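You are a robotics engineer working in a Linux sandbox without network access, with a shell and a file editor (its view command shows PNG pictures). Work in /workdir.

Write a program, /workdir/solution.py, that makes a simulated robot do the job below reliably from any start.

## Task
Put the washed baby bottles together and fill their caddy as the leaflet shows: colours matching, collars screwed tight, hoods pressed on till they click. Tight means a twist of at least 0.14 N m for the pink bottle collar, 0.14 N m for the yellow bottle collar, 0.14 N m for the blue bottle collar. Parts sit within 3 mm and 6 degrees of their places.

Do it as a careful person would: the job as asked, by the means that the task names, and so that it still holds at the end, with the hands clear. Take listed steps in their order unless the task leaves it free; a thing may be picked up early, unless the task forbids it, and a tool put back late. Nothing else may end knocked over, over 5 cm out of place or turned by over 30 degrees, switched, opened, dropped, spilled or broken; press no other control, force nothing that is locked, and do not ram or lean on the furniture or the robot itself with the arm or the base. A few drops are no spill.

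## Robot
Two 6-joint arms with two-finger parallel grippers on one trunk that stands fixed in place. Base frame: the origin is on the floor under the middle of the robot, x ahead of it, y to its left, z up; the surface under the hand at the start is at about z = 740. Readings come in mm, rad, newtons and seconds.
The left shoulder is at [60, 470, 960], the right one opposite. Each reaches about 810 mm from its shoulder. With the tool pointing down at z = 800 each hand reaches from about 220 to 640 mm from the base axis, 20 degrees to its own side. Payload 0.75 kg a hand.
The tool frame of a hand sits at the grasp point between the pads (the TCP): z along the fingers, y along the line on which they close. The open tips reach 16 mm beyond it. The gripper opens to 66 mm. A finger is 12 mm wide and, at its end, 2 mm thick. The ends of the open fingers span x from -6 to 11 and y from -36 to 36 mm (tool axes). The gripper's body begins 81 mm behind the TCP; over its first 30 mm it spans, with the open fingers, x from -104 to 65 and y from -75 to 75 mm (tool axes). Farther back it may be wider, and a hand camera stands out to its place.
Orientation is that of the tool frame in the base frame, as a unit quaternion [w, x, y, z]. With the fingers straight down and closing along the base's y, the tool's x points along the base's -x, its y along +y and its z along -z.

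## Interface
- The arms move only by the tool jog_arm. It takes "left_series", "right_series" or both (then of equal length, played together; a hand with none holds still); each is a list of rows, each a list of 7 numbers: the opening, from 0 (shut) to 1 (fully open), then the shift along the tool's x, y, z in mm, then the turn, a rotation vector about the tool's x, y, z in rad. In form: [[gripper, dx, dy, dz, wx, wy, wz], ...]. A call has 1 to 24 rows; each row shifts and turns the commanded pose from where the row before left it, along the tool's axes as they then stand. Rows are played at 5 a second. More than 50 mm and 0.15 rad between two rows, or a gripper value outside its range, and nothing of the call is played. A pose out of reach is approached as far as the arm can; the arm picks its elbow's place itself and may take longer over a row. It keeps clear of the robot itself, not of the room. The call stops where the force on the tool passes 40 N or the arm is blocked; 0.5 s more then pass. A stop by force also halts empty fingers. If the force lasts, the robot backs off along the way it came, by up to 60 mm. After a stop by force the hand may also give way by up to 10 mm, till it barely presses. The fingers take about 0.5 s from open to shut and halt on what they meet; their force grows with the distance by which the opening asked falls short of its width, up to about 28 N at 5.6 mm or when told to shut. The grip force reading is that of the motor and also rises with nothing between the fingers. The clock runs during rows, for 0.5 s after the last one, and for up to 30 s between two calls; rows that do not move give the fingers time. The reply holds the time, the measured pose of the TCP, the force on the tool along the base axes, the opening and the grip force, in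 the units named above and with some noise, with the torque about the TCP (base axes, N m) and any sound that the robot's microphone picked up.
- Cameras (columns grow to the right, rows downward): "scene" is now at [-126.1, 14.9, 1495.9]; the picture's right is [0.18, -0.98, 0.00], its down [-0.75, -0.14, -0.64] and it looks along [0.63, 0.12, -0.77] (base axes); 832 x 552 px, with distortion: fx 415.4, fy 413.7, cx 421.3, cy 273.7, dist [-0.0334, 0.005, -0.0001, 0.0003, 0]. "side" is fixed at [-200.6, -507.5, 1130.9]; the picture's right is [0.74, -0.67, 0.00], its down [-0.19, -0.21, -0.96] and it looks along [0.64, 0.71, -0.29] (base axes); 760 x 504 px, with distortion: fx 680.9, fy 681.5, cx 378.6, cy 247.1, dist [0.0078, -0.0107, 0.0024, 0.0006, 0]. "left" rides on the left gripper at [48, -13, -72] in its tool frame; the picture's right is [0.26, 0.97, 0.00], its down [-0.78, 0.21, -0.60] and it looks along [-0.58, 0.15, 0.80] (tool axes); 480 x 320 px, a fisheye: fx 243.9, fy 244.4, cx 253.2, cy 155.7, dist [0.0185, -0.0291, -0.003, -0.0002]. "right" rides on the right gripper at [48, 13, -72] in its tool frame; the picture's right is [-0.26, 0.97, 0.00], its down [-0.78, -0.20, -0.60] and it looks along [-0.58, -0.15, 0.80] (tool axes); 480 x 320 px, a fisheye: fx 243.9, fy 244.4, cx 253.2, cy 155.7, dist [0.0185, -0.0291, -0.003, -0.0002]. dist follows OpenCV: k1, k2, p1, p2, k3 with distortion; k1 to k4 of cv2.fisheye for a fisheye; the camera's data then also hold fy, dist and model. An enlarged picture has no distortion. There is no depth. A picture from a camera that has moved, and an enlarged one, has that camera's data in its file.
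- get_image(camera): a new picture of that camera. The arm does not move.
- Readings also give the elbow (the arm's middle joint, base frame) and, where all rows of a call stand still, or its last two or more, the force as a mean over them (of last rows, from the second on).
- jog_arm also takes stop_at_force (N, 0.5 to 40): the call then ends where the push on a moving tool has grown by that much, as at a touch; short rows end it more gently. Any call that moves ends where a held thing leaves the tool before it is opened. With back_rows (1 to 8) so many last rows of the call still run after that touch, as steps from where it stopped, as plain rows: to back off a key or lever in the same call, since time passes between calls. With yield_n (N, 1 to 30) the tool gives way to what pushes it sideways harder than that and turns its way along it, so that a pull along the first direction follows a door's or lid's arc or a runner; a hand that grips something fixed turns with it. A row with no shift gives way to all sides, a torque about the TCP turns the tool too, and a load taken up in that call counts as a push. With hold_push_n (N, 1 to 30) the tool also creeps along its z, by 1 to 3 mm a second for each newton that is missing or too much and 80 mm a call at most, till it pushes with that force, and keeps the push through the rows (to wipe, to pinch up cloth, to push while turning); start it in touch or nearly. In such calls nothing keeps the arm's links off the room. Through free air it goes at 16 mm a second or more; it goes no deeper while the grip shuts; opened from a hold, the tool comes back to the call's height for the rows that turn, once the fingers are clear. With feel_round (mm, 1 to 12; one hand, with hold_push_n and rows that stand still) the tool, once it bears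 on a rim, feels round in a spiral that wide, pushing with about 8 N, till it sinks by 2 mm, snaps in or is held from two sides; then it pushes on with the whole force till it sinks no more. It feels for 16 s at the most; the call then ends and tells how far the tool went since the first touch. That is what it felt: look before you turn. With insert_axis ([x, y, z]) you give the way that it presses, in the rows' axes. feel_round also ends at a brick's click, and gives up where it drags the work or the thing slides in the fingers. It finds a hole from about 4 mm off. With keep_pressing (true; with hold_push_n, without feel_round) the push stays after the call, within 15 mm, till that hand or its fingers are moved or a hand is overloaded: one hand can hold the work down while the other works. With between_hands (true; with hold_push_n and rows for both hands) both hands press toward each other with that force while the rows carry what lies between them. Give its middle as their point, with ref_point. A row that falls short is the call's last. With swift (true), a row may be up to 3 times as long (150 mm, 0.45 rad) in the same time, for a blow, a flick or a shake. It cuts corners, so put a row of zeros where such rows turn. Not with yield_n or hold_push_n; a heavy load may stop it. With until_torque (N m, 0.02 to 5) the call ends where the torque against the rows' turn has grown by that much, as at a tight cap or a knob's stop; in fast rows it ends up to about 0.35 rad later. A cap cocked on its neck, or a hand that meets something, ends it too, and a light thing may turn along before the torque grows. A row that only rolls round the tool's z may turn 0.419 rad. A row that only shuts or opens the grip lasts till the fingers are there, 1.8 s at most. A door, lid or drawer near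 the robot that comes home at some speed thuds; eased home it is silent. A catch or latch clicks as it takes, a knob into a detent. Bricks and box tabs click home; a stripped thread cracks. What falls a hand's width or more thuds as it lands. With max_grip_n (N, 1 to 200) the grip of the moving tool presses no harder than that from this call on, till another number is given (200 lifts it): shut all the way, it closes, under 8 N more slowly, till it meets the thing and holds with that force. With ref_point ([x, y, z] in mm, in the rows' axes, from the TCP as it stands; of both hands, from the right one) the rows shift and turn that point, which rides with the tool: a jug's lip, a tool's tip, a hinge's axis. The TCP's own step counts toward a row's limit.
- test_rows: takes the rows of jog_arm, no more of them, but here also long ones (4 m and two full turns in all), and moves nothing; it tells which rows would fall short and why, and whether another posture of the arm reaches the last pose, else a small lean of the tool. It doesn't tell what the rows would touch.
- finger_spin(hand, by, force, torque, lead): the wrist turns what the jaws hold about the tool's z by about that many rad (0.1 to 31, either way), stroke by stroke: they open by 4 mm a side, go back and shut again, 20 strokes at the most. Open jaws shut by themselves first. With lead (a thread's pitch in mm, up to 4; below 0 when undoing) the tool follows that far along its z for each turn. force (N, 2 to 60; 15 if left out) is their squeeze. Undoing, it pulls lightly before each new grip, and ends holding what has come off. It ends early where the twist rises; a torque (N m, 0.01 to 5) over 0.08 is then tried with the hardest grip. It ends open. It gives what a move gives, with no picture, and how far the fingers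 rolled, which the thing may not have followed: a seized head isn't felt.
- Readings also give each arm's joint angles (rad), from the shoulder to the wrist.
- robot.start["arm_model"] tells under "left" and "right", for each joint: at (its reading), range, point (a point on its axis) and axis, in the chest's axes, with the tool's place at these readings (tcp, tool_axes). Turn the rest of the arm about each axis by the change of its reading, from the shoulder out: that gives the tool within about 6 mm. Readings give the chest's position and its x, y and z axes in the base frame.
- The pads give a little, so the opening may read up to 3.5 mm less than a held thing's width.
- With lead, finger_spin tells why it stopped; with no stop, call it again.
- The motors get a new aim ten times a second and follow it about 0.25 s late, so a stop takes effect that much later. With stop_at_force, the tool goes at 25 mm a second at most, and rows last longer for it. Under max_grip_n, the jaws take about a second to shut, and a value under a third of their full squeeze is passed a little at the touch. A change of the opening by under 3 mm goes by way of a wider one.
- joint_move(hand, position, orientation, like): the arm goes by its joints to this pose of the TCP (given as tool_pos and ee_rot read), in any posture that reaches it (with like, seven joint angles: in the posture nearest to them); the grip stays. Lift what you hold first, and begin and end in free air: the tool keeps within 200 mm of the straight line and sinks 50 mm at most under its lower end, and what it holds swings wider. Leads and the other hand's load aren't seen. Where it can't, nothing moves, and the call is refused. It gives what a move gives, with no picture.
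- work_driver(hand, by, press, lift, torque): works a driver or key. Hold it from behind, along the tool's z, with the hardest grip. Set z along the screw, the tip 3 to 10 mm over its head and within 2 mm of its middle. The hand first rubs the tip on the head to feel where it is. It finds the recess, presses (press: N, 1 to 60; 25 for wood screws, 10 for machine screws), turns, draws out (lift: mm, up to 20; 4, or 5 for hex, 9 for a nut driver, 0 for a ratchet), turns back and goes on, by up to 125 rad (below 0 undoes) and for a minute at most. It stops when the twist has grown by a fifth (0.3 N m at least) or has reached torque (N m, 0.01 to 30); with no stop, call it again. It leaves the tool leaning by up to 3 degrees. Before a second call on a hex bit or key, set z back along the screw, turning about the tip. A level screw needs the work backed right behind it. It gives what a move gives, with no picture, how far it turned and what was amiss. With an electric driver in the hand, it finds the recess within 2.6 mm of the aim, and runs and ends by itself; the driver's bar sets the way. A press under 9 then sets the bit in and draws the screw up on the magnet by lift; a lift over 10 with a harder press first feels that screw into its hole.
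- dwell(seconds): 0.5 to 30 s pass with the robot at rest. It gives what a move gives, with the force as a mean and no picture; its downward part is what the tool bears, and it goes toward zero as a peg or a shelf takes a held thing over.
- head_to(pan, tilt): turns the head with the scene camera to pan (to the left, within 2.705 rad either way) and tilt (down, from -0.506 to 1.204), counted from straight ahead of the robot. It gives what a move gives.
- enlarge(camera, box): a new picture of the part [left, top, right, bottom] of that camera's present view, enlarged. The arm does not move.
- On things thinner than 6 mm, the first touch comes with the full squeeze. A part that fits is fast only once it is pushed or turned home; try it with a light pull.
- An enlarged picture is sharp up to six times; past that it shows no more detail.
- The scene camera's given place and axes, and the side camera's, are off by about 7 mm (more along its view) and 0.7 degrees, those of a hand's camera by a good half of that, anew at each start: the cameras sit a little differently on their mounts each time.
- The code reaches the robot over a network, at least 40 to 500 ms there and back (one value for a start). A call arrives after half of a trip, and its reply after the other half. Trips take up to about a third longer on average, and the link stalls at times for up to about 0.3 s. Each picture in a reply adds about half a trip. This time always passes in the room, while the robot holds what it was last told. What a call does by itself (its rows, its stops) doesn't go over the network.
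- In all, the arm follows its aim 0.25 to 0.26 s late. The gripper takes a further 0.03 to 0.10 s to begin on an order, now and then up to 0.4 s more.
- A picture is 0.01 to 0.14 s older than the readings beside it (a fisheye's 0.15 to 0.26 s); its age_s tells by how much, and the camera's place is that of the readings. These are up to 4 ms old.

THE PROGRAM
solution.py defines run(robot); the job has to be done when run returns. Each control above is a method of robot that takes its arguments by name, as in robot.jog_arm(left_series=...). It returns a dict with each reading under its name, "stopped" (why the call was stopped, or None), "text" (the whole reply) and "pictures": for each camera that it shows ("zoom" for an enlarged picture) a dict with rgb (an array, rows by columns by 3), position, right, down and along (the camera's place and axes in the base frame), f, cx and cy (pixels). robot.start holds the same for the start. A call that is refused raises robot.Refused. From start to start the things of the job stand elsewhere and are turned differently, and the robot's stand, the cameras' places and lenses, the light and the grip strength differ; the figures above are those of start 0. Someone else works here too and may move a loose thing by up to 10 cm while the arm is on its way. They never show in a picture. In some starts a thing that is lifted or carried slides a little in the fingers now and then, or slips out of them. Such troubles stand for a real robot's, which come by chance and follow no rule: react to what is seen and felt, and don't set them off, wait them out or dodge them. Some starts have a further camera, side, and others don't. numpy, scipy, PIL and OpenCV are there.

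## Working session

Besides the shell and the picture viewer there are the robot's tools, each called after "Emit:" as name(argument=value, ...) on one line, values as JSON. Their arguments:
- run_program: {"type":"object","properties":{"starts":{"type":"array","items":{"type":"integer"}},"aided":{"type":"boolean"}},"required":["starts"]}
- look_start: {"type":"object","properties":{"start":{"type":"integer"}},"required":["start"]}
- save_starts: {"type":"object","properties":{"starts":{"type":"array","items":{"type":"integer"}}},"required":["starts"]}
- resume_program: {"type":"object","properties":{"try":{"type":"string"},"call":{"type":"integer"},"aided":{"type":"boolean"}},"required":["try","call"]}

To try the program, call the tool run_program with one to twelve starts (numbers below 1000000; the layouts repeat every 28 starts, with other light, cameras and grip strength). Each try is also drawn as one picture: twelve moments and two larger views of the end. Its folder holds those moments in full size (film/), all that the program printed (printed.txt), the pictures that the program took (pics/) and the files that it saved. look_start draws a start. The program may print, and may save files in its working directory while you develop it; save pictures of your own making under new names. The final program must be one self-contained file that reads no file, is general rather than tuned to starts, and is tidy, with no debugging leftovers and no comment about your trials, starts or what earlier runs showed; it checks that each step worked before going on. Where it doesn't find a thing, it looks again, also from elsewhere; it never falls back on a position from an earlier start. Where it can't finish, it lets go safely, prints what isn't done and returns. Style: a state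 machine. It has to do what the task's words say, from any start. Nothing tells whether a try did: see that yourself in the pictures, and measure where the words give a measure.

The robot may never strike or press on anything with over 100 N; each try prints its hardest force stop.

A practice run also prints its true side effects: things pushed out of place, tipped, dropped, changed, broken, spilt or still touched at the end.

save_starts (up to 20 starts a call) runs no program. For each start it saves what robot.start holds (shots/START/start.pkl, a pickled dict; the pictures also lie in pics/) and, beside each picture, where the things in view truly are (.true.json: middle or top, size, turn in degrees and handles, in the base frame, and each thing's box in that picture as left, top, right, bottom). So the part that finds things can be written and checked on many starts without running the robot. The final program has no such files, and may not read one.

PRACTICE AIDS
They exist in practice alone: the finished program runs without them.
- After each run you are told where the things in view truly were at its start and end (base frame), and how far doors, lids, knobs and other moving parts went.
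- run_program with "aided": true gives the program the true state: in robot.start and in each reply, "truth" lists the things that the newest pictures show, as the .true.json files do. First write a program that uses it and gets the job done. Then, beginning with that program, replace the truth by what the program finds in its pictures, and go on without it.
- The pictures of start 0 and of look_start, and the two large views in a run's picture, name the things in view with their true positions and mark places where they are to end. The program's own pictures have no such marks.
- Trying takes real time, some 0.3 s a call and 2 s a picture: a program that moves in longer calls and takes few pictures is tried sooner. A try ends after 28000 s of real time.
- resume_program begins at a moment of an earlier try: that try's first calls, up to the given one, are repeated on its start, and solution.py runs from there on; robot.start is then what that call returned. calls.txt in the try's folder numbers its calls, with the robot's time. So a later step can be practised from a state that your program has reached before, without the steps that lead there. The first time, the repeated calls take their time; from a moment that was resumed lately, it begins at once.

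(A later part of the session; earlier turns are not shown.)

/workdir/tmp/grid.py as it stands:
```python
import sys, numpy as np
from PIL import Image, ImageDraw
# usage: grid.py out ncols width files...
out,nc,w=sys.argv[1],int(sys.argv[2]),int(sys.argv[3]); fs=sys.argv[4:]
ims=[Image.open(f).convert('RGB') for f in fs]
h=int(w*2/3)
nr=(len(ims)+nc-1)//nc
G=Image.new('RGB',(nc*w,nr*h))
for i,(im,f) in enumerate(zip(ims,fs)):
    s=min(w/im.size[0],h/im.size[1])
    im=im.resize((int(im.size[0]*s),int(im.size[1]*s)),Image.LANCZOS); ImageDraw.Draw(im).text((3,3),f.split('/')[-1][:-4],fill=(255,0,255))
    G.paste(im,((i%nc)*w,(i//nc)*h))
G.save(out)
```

View /workdir/tmp/a.png

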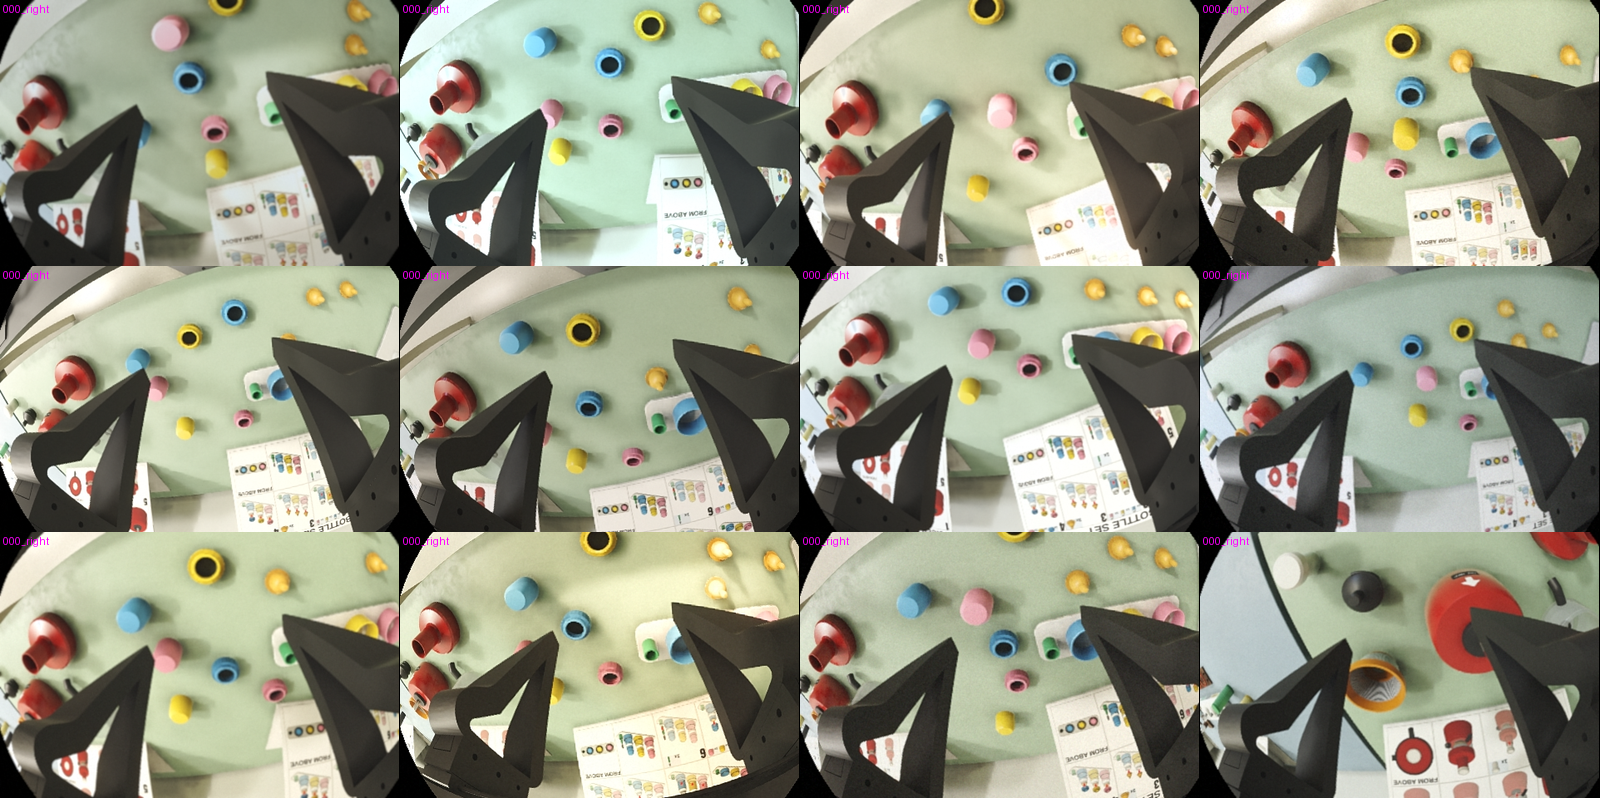

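```bash
cd /workdir; cat > src/a_geom.py <<'E'
import numpy as np
import cv2
from scipy.spatial.transform import Rotation

X, Y, Z = np.eye(3)


# ---------------------------------------------------------------- geometry

def unit(v):
    v = np.asarray(v, float)
    return v / np.maximum(np.linalg.norm(v, axis=-1, keepdims=True), 1e-12)


def norm(v):
    return float(np.linalg.norm(v))


def turn(vector):
    """Rotation matrix of a rotation vector."""
    return cv2.Rodrigues(np.asarray(vector, float))[0]


def turn_vector(matrix):
    return Rotation.from_matrix(matrix).as_rotvec()


def swing(a, b):
    """The smallest rotation that takes direction a to direction b."""
    c = np.cross(unit(a), unit(b))
    if norm(c) < 1e-9 and np.dot(a, b) < 0:
        return turn(np.pi * unit(np.cross(a, [0.6, 0.48, 0.64])))
    return turn(unit(c) * np.arctan2(norm(c), unit(a) @ unit(b)))


def angle_between(a, b):
    return float(np.arccos(np.clip(unit(a) @ unit(b), -1, 1)))


def wrap(angle):
    return (angle + np.pi) % (2 * np.pi) - np.pi


class Pose:
    """A rigid transform: axes R (as columns) and origin p in mm."""

    def __init__(self, R=None, p=(0, 0, 0)):
        self.R = np.eye(3) if R is None else np.array(R, float)
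        self.p = np.array(p, float)

    def __matmul__(self, other):
        return Pose(self.R @ other.R, self.R @ other.p + self.p)

    def __call__(self, points):
        return np.asarray(points, float) @ self.R.T + self.p

    def inv(self):
        return Pose(self.R.T, -self.R.T @ self.p)

    def shifted(self, by):
        return Pose(self.R, self.p + by)

    def advanced(self, mm):
        return self.shifted(mm * self.z)

    def turned(self, R, about):
        return Pose(R @ self.R, R @ (self.p - about) + about)

    def blend(self, other, s):
        return Pose(turn(s * turn_vector(other.R @ self.R.T)) @ self.R, self.p + s * (other.p - self.p))

    def offset_to(self, other):
        """Shift and turn, along the base axes, that lead to the other pose."""
        return np.r_[other.p - self.p, turn_vector(other.R @ self.R.T)]

    def nudged(self, offset):
        return Pose(turn(offset[3:]) @ self.R, self.p + offset[:3])

    @property
    def z(self):
        return self.R[:, 2]


# -------------------------------------------------------------- kinematics

SHOULDER = {'left': np.array([60., 470, 960]), 'right': np.array([60., -470, 960])}
UPPER_ARM = np.array([60., 0, 300])
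FOREARM, HAND = 300.0, 200.0
JOINT_LOW = np.array([-3.054, -1.815, 0.035, -3.054, -1.832, -3.054])
JOINT_HIGH = np.array([3.054, 1.2217, 3.106, 3.054, 2.199, 3.054])
JOINT_AXES = (Z, Y, Y, X, Y, X)
TOOL_IN_WRIST = turn(Y * np.pi / 2)


def joints_of(reading, side):
    """The six joint angles, with the same sense of turning for both arms."""
    s = -1 if side == 'left' else 1
    return np.array(reading)[[0, 1, 3, 4, 5, 6]] * [s, 1, 1, s, 1, s]


def chain(q, side):
    """Tool pose, and a point on each joint's axis and its direction."""
    links = (0 * X, UPPER_ARM, FOREARM * X, 0 * X, HAND * X, 0 * X)
    R, p, points, axes = np.eye(3), SHOULDER[side], [], []
    for angle, axis, link in zip(q - [0, 0, np.pi / 2, 0, 0, 0], JOINT_AXES, links):
        points.append(p)
        axes.append(R @ axis)
        R = R @ turn(axis * angle)
        p = p + R @ link
    return Pose(R @ TOOL_IN_WRIST, p), np.array(points), np.array(axes)


def jacobian(q, side):
    tool, points, axes = chain(q, side)
    return np.vstack([np.cross(axes, tool.p - points).T, axes.T])


def solve_joints(pose, side, near=None):
    """Elbow-up joint angles for a tool pose (the wrist as near as can be to `near`), or None."""
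    w = pose.p - HAND * pose.z - SHOULDER[side]
    upper, span = norm(UPPER_ARM), norm(w)
    if not 60 < span < upper + FOREARM - 0.5:
        return None
    lean = np.arctan2(UPPER_ARM[0], UPPER_ARM[2])
    at_shoulder = np.arccos((upper ** 2 + span ** 2 - FOREARM ** 2) / (2 * upper * span))
    at_elbow = np.arccos((upper ** 2 + FOREARM ** 2 - span ** 2) / (2 * upper * FOREARM))
    q = np.array([np.arctan2(w[1], w[0]), np.arctan2(norm(w[:2]), w[2]) - at_shoulder - lean,
                  np.pi - at_elbow + lean, 0, 0, 0])
    M = (turn(Z * q[0]) @ turn(Y * (q[1] + q[2] - np.pi / 2))).T @ pose.R @ TOOL_IN_WRIST.T
    q[3:] = np.arctan2(M[1, 0], -M[2, 0]), np.arccos(np.clip(M[0, 0], -1, 1)), np.arctan2(M[0, 1], M[0, 2])
    flipped = np.r_[q[:3], wrap(q[3] + np.pi), -q[4], wrap(q[5] + np.pi)]
    if near is None:
        return q if abs(q[3]) <= abs(flipped[3]) else flipped
    return min((q, flipped), key=lambda c: norm(c - near))


def joint_margin(q):
    return -1.0 if q is None else float(min((q - JOINT_LOW).min(), (JOINT_HIGH - q).min()))


def heading(point, side):
    d = np.asarray(point)[:2] - SHOULDER[side][:2]
    return float(np.arctan2(d[1], d[0]))


def pointing(yaw, lean=0.0, roll=0.0):
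    """Tool axes: down, leaning toward the direction `yaw` by `lean`, the camera on the near side."""
    return turn(Z * yaw) @ turn(Y * (np.pi - lean)) @ turn(Z * roll)
E
cat > tmp/k.py <<'E'
import sys,pickle; sys.path.insert(0,'src')
from a_geom import *
np.set_printoptions(suppress=True, precision=3, linewidth=160)
for i in (0,3,26):
    s=pickle.load(open(f'shots/{i}/start.pkl','rb'))
    for h in ('left','right'):
        q=joints_of(s[h+'_joint angles'],h); T=chain(q,h)[0]; e=s[h+'_ee_rot']
        M=Pose(Rotation.from_quat(e[1:]+e[:1]).as_matrix(),s[h+'_tool_pos'])
        print(h,T.offset_to(M),solve_joints(M,h)-q)
        c=s['pictures'][h]; C=Pose(Rotation.from_matrix(np.column_stack([c['right'],c['down'],c['along']])).as_matrix(),c['position'])
        D=M.inv()@C; print('  ',D.p,D.R.T.ravel())
for lean in (0,10,20,30,45,60):
    out=[]
    for z in (750,770,800,850,900,950,1000):
        rs=[r for r in range(100,850,2) if joint_margin(solve_joints(Pose(pointing(0,np.radians(lean)),[60+r,470,z]),'left'))>0.03]
        out.append((min(rs),max(rs)))
    print(lean,out)
E
python3 tmp/k.py
```

```text
left [-0.017 -0.274  0.606 -0.001 -0.002  0.   ] [-0.001 -0.002 -0.    -0.001 -0.    -0.   ]
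   [ 48.467 -12.4   -71.924] [ 0.256  0.967 -0.    -0.776  0.205 -0.596 -0.576  0.153  0.803]
right [ 0.209  0.014  0.68   0.002 -0.002  0.   ] [ 0.    -0.002  0.001 -0.001 -0.002  0.   ]
   [ 48.583  12.336 -72.315] [-0.257  0.966  0.001 -0.777 -0.206 -0.595 -0.575 -0.153  0.804]
left [ 0.057  0.185 -0.124 -0.001 -0.003 -0.   ] [ 0.    -0.002  0.002  0.    -0.003  0.   ]
   [ 48.253 -12.562 -72.093] [ 0.257  0.966 -0.001 -0.777  0.206 -0.595 -0.575  0.154  0.804]
right [ 0.115 -0.372  0.182 -0.001  0.    -0.002] [-0.     0.001 -0.002 -0.     0.002  0.002]
   [ 49.073  13.032 -72.529] [-0.256  0.967 -0.001 -0.776 -0.206 -0.596 -0.577 -0.152  0.803]
left [-0.025  0.358  0.235  0.002 -0.002  0.002] [-0.001 -0.001  0.     0.002  0.    -0.003]
   [ 48.199 -12.361 -72.197] [ 0.254  0.967  0.001 -0.776  0.204 -0.597 -0.577  0.151  0.802]
right [-0.35   0.198  0.314 -0.001 -0.    -0.002] [ 0.001 -0.002  0.001 -0.001  0.     0.003]
   [ 48.451  13.294 -72.361] [-0.257  0.966 -0.002 -0.775 -0.207 -0.596 -0.577 -0.152  0.803]
0 [(100, 592), (100, 596), (100, 600), (100, 598), (100, 588), (100, 574), (100, 554)]
10 [(114, 626), (116, 630), (106, 634), (100, 632), (100, 624), (100, 610), (100, 590)]
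20 [(146, 658), (150, 662), (144, 668), (100, 668), (100, 660), (100, 646), (100, 628)]
30 [(172, 686), (178, 692), (180, 696), (150, 700), (100, 694), (100, 682), (100, 666)]
45 [(182, 714), (206, 722), (220, 732), (216, 740), (142, 740), (142, 732), (142, 718)]
60 [(254, 724), (246, 736), (230, 750), (254, 766), (244, 772), (174, 770), (174, 762)]
```

```bash
cd /workdir; cat > dev/truth.py <<'E'
import json,glob
def layout(i):
    T={}
    for f in glob.glob(f'/workdir/shots/{i%28}/pics/*.true.json'):
        for t in json.load(open(f))['things']: T[(t['name'],tuple(t['centre']))]=t
    return list(T.values())
E
cat > tmp/k.py <<'E'
import sys; sys.path[:0]=['src','dev']
from truth import layout
import numpy as np
for i in range(28):
    L=layout(i); o=[]
    P=[(t['name'],np.array(t['centre'][:2])) for t in L if any(k in t['name'] for k in('collar','hood','bottle teat'))]
    for n,p in P:
        dl,dr=np.hypot(p[0]-60,p[1]-470),np.hypot(p[0]-60,p[1]+470)
        if min(dl,dr)>600 or ('teat' in n and dl>550): o.append(f"{n.replace('bottle ','')}({p[0]:.0f},{p[1]:.0f}) L{dl:.0f} R{dr:.0f}")
    md=min(np.linalg.norm(a[1]-b[1]) for a in P for b in P if a is not b)
    print(i,f'min {md:.0f}','; '.join(o))
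E
python3 tmp/k.py
```

```text
0 min 74 pink collar(586,-64) L750 R664; yellow hood(583,-138) L802 R619
1 min 59 pink collar(512,-51) L690 R616; yellow hood(587,-67) L752 R663
2 min 71 pink collar(535,-24) L685 R652
3 min 87 pink collar(520,-67) L707 R612
4 min 71 pink collar(531,-54) L705 R628; yellow hood(598,-173) L838 R615
5 min 76 pink collar(545,-71) L727 R628
6 min 82 pink collar(516,-27) L674 R636
7 min 69 pink collar(525,-58) L704 R621; yellow hood(652,-90) L815 R703
8 min 74 pink collar(581,10) L695 R708; yellow hood(562,-134) L785 R604
9 min 79 pink collar(511,-16) L663 R640; yellow hood(591,-173) L834 R608
10 min 103 pink collar(597,-15) L724 R704; yellow hood(571,-136) L793 R610
11 min 78 pink collar(616,-27) L746 R711
12 min 78 pink collar(511,-39) L680 R624
13 min 90 pink collar(594,-11) L719 R704
14 min 78 pink collar(521,-17) L671 R646
15 min 76 pink collar(610,44) L696 R753; yellow hood(550,-79) L736 R627
16 min 78 pink collar(516,-38) L683 R628
17 min 74 pink collar(588,23) L692 R722; blue collar(512,-57) L694 R612
18 min 68 pink collar(531,-37) L692 R640; yellow hood(636,-13) L752 R735
19 min 78 pink collar(645,-41) L777 R725; pink hood(528,-61) L708 R622; yellow hood(624,-156) L843 R646
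20 min 63 pink collar(547,-29) L697 R657
21 min 88 pink collar(618,65) L689 R773; yellow hood(618,-68) L775 R688
22 min 76 pink collar(595,-22) L727 R698
23 min 82 pink collar(566,-24) L707 R675; yellow hood(680,-83) L831 R731; blue collar(478,-23) L646 R612
24 min 73 pink collar(554,-55) L721 R645; yellow hood(623,-139) L829 R653; blue collar(459,-17) L630 R604
25 min 76 pink collar(587,-26) L724 R689; yellow hood(613,-167) L844 R631; blue collar(511,-33) L676 R628
26 min 71 pink collar(520,-58) L700 R618
27 min 72 pink collar(604,-59) L759 R682; pink hood(512,-71) L705 R603
```

```bash
cd /workdir; cat > dev/survey.py <<'E'
import sys,pickle; sys.path[:0]=['/workdir/src']
from a_geom import *
def quat(R):
    x,y,z,w=Rotation.from_matrix(R).as_quat(); return [w,x,y,z]
def run(robot):
    log=[]; last={'r':robot.start}
    def go(h,p,R):
        T=Pose(R,p); q=solve_joints(T,h)
        if joint_margin(q)<0.02: print('skip',h,p,q); return False
        s=-1 if h=='left' else 1
        like=[s*q[0],q[1],0,q[2],s*q[3],q[4],s*q[5]]
        try: last['r']=robot.joint_move(hand=h,position=[float(v) for v in p],orientation=[float(v) for v in quat(R)],like=[float(v) for v in like])
        except robot.Refused as e: print('refused',h,p,e); return False
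        last['r']=robot.dwell(seconds=0.5)
        if last['r']['stopped']: print(last['r']['stopped'])
        return True
    def shot(h,tag=''):
        r=robot.get_image(camera=h); log.append((h,tag,{k:v for k,v in last['r'].items() if k!='pictures'},r['pictures'][h]))
    def zoom(c,box,tag=''):
        r=robot.enlarge(camera=c,box=box); log.append((c+'_zoom',tag,{k:v for k,v in last['r'].items() if k!='pictures'},r['pictures']['zoom']))
    D=np.radians
    go('right',[250,-400,1000],pointing(0)); go('left',[250,470,1020],pointing(0))
    robot.head_to(pan=0.15,tilt=0.85); shot('scene')
    zoom('scene',[200,180,440,340]); zoom('scene',[380,220,620,380])
    for h,P in (('left',[(400,330,930,0,0,0),(480,260,900,0,0,0),(500,195,860,0,0,0),(480,130,900,0,0,0),(490,195,980,0,0,0),(490,195,920,0,0,90),(490,195,920,0,0,-90),(490,195,920,0,0,150),
                 (380,150,900,-40,0,0),(330,60,900,-50,0,0),(300,200,950,0,0,0),(380,200,900,-35,25,0),(450,60,880,-45,35,0),(420,200,930,20,30,0),(400,250,930,-70,30,0),(400,200,930,0,-15,0),(480,195,900,0,0,0),(250,470,1020,0,0,0)]),
                ('right',[(330,-150,900,0,0,0),(420,-120,900,30,0,0),(350,-20,900,50,0,0),(300,-50,980,0,0,0),(380,-80,920,0,0,90),(380,-80,920,0,0,-90),(480,-100,880,40,25,0),(520,-100,850,40,45,0),(400,0,900,50,30,0),(400,-50,900,90,30,0),(350,-60,930,0,20,0),(300,0,950,60,60,0),(250,-150,900,20,0,0)])):
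        for x,y,z,yaw,lean,roll in P:
            if go(h,[x,y,z],pointing(D(yaw),D(lean),D(roll))): shot(h)
        if h=='right':
            for g in (1,0.5,0):
                last['r']=robot.jog_arm(right_series=[[g,0,0,0,0,0,0]]*4); shot(h,f'grip{g}'); zoom(h,[150,60,360,200],f'grip{g}')
            last['r']=robot.jog_arm(right_series=[[1,0,0,0,0,0,0]]*4)
    pickle.dump(log,open('log.pkl','wb'))
E
cp dev/survey.py solution.py
```

```text
(no output)
```

Emit:
run_program(starts=[0,3,10], aided=true)

```text
start 0: the program ran to its end; ended at 118 s after 111 calls; force stops 0; side effects: none; picture: runs/005_start0/film.png
truly, at the start (base frame, mm): pink baby bottle middle [389.0, 485.0, 800.0], turned 87.0 degrees; bottle teat middle [336.0, 269.0, 760.0], turned 117.0 degrees; yellow baby bottle middle [474.0, 481.0, 800.0], turned 157.0 degrees; bottle teat middle [412.0, 178.0, 760.0], turned 99.0 degrees; blue baby bottle middle [304.0, 489.0, 800.0], turned -133.0 degrees; bottle teat middle [368.0, 57.0, 760.0], turned 98.0 degrees; teat brush middle [471.0, 419.0, 805.0], turned 87.0 degrees; pink bottle collar middle [586.0, -64.0, 751.0], turned 81.0 degrees; pink bottle hood middle [454.0, -150.0, 762.0], turned 73.0 degrees; yellow bottle collar middle [285.0, -25.0, 751.0], turned 72.0 degrees; yellow bottle hood middle [583.0, -138.0, 762.0], turned 94.0 degrees; blue bottle collar middle [448.0, -22.0, 751.0], turned 79.0 degrees; blue bottle hood middle [341.0, -157.0, 762.0], turned 74.0 degrees; bottle drying board middle [388.0, 465.0, 765.0], turned -93.0 degrees; baby bottle caddy middle [495.0, 175.0, 760.0], turned -90.0 degrees; juicer lid middle [350.0, -355.0, 782.0], turned 90.0 degrees
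truly, at the end (base frame, mm): pink baby bottle middle [389.0, 485.0, 800.0], turned 87.0 degrees; bottle teat middle [336.0, 269.0, 760.0], turned 117.0 degrees; yellow baby bottle middle [474.0, 481.0, 800.0], turned 157.0 degrees; bottle teat middle [412.0, 178.0, 760.0], turned 99.0 degrees; blue baby bottle middle [304.0, 489.0, 800.0], turned -133.0 degrees; bottle teat middle [368.0, 57.0, 760.0], turned 98.0 degrees; teat brush middle [471.0, 419.0, 805.0], turned 87.0 degrees; pink bottle collar middle [586.0, -64.0, 751.0], turned 81.0 degrees; pink bottle hood middle [454.0, -150.0, 762.0], turned 73.0 degrees; yellow bottle collar middle [285.0, -25.0, 751.0], turned 72.0 degrees; yellow bottle hood middle [583.0, -138.0, 762.0], turned 94.0 degrees; blue bottle collar middle [448.0, -22.0, 751.0], turned 79.0 degrees; blue bottle hood middle [341.0, -157.0, 762.0], turned 74.0 degrees; juicer lid middle [350.0, -355.0, 782.0], turned 90.0 degrees; bottle drying board middle [388.0, 465.0, 765.0], turned -93.0 degrees; juicer bowl middle [509.0, -373.0, 772.0], turned -70.0 degrees

start 3: the program ran to its end; ended at 124 s after 111 calls; force stops 0; side effects: none; picture: runs/005_start3/film.png
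truly, at the start (base frame, mm): pink baby bottle middle [438.0, 448.0, 800.0], turned 97.0 degrees; bottle teat middle [285.0, 223.0, 760.0], turned 108.0 degrees; yellow baby bottle middle [522.0, 458.0, 800.0], turned 167.0 degrees; bottle teat middle [411.0, 258.0, 760.0], turned 85.0 degrees; blue baby bottle middle [354.0, 437.0, 800.0], turned -123.0 degrees; bottle teat middle [343.0, 132.0, 760.0], turned 87.0 degrees; teat brush middle [530.0, 397.0, 805.0], turned 97.0 degrees; pink bottle collar middle [520.0, -67.0, 751.0], turned 86.0 degrees; pink bottle hood middle [462.0, -168.0, 762.0], turned 93.0 degrees; yellow bottle collar middle [351.0, 33.0, 751.0], turned 82.0 degrees; yellow bottle hood middle [552.0, -183.0, 762.0], turned 56.0 degrees; blue bottle collar middle [399.0, -40.0, 751.0], turned 104.0 degrees; blue bottle hood middle [334.0, -135.0, 762.0], turned 119.0 degrees; baby bottle caddy middle [495.0, 175.0, 760.0], turned -90.0 degrees; bottle drying board middle [441.0, 428.0, 765.0], turned -83.0 degrees; juicer lid middle [350.0, -355.0, 782.0], turned 90.0 degrees
truly, at the end (base frame, mm): pink baby bottle middle [438.0, 448.0, 800.0], turned 97.0 degrees; bottle teat middle [285.0, 223.0, 760.0], turned 108.0 degrees; yellow baby bottle middle [522.0, 458.0, 800.0], turned 167.0 degrees; bottle teat middle [411.0, 258.0, 760.0], turned 85.0 degrees; blue baby bottle middle [354.0, 437.0, 800.0], turned -123.0 degrees; bottle teat middle [343.0, 132.0, 760.0], turned 87.0 degrees; teat brush middle [530.0, 397.0, 805.0], turned 97.0 degrees; pink bottle collar middle [520.0, -67.0, 751.0], turned 86.0 degrees; pink bottle hood middle [462.0, -168.0, 762.0], turned 93.0 degrees; yellow bottle collar middle [351.0, 33.0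, 751.0], turned 82.0 degrees; yellow bottle hood middle [552.0, -183.0, 762.0], turned 56.0 degrees; blue bottle collar middle [399.0, -40.0, 751.0], turned 104.0 degrees; blue bottle hood middle [334.0, -135.0, 762.0], turned 119.0 degrees; juicer lid middle [350.0, -355.0, 782.0], turned 90.0 degrees; bottle drying board middle [441.0, 428.0, 765.0], turned -83.0 degrees; juicer bowl middle [509.0, -373.0, 772.0], turned -70.0 degrees

start 10: the program ran to its end; ended at 109 s after 111 calls; force stops 0; side effects: none; picture: runs/005_start10/film.png
truly, at the start (base frame, mm): pink baby bottle middle [507.0, 484.0, 800.0], turned 121.0 degrees; bottle teat middle [304.0, 210.0, 760.0], turned 97.0 degrees; yellow baby bottle middle [580.0, 527.0, 800.0], turned -169.0 degrees; bottle teat middle [403.0, 237.0, 760.0], turned 97.0 degrees; blue baby bottle middle [433.0, 440.0, 800.0], turned -99.0 degrees; bottle teat middle [413.0, 60.0, 760.0], turned 92.0 degrees; teat brush middle [611.0, 474.0, 805.0], turned 121.0 degrees; pink bottle collar middle [597.0, -15.0, 751.0], turned 102.0 degrees; pink bottle hood middle [477.0, -181.0, 762.0], turned 93.0 degrees; yellow bottle collar middle [309.0, -31.0, 751.0], turned 127.0 degrees; yellow bottle hood middle [571.0, -136.0, 762.0], turned 88.0 degrees; blue bottle collar middle [437.0, -62.0, 751.0], turned 74.0 degrees; blue bottle hood middle [286.0, -132.0, 762.0], turned 110.0 degrees; bottle drying board middle [517.0, 466.0, 765.0], turned -59.0 degrees; baby bottle caddy middle [495.0, 175.0, 760.0], turned -90.0 degrees; juicer lid middle [350.0, -355.0, 782.0], turned 90.0 degrees
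truly, at the end (base frame, mm): pink baby bottle middle [507.0, 484.0, 800.0], turned 121.0 degrees; bottle teat middle [304.0, 210.0, 760.0], turned 97.0 degrees; yellow baby bottle middle [580.0, 527.0, 800.0], turned -169.0 degrees; bottle teat middle [403.0, 237.0, 760.0], turned 97.0 degrees; blue baby bottle middle [433.0, 440.0, 800.0], turned -99.0 degrees; bottle teat middle [413.0, 60.0, 760.0], turned 92.0 degrees; teat brush middle [611.0, 474.0, 805.0], turned 121.0 degrees; pink bottle collar middle [597.0, -15.0, 751.0], turned 102.0 degrees; pink bottle hood middle [477.0, -181.0, 762.0], turned 93.0 degrees; yellow bottle collar middle [309.0, -31.0, 751.0], turned 127.0 degrees; yellow bottle hood middle [571.0, -136.0, 762.0], turned 88.0 degrees; blue bottle collar middle [437.0, -62.0, 751.0], turned 74.0 degrees; blue bottle hood middle [286.0, -132.0, 762.0], turned 110.0 degrees; juicer lid middle [350.0, -355.0, 782.0], turned 90.0 degrees; juicer bowl middle [509.0, -373.0, 772.0], turned -70.0 degrees; bottle drying board middle [517.0, 466.0, 765.0], turned -59.0 degrees
```

```bash
cd /workdir; ls runs; cat runs/*_start3/printed.txt
```

```text
003_start0
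004_start0
005_start0
005_start10
005_start3
```

```bash
cd /workdir; python3 - <<'E'
import pickle,numpy as np
from PIL import Image
L=pickle.load(open('runs/005_start0/log.pkl','rb'))
ims=[]
for h,tag,r,p in L:
    if tag.startswith('grip'):
        print(h,tag,r['right_grip_width'],p['rgb'].shape,p['f'],p['cx'],p['cy'])
        im=Image.fromarray(p['rgb']); im.save(f'tmp/{h}_{tag}.png')
E
python3 tmp/grid.py tmp/a.png 3 540 tmp/right_grip{1,0.5,0}.png tmp/right_zoom_grip{1,0.5,0}.png runs/005_start0/film/0{3,6,9}*.png
```

```text
right grip1 66.1 (320, 480, 3) 243.9 253.2 155.7
right_zoom grip1 66.1 (480, 480, 3) 494.9 235.1 300.9
right grip0.5 32.9 (320, 480, 3) 243.9 253.2 155.7
right_zoom grip0.5 32.9 (480, 480, 3) 494.9 235.1 300.9
right grip0 0.0 (320, 480, 3) 243.9 253.2 155.7
right_zoom grip0 0.0 (480, 480, 3) 494.9 235.1 300.9
```

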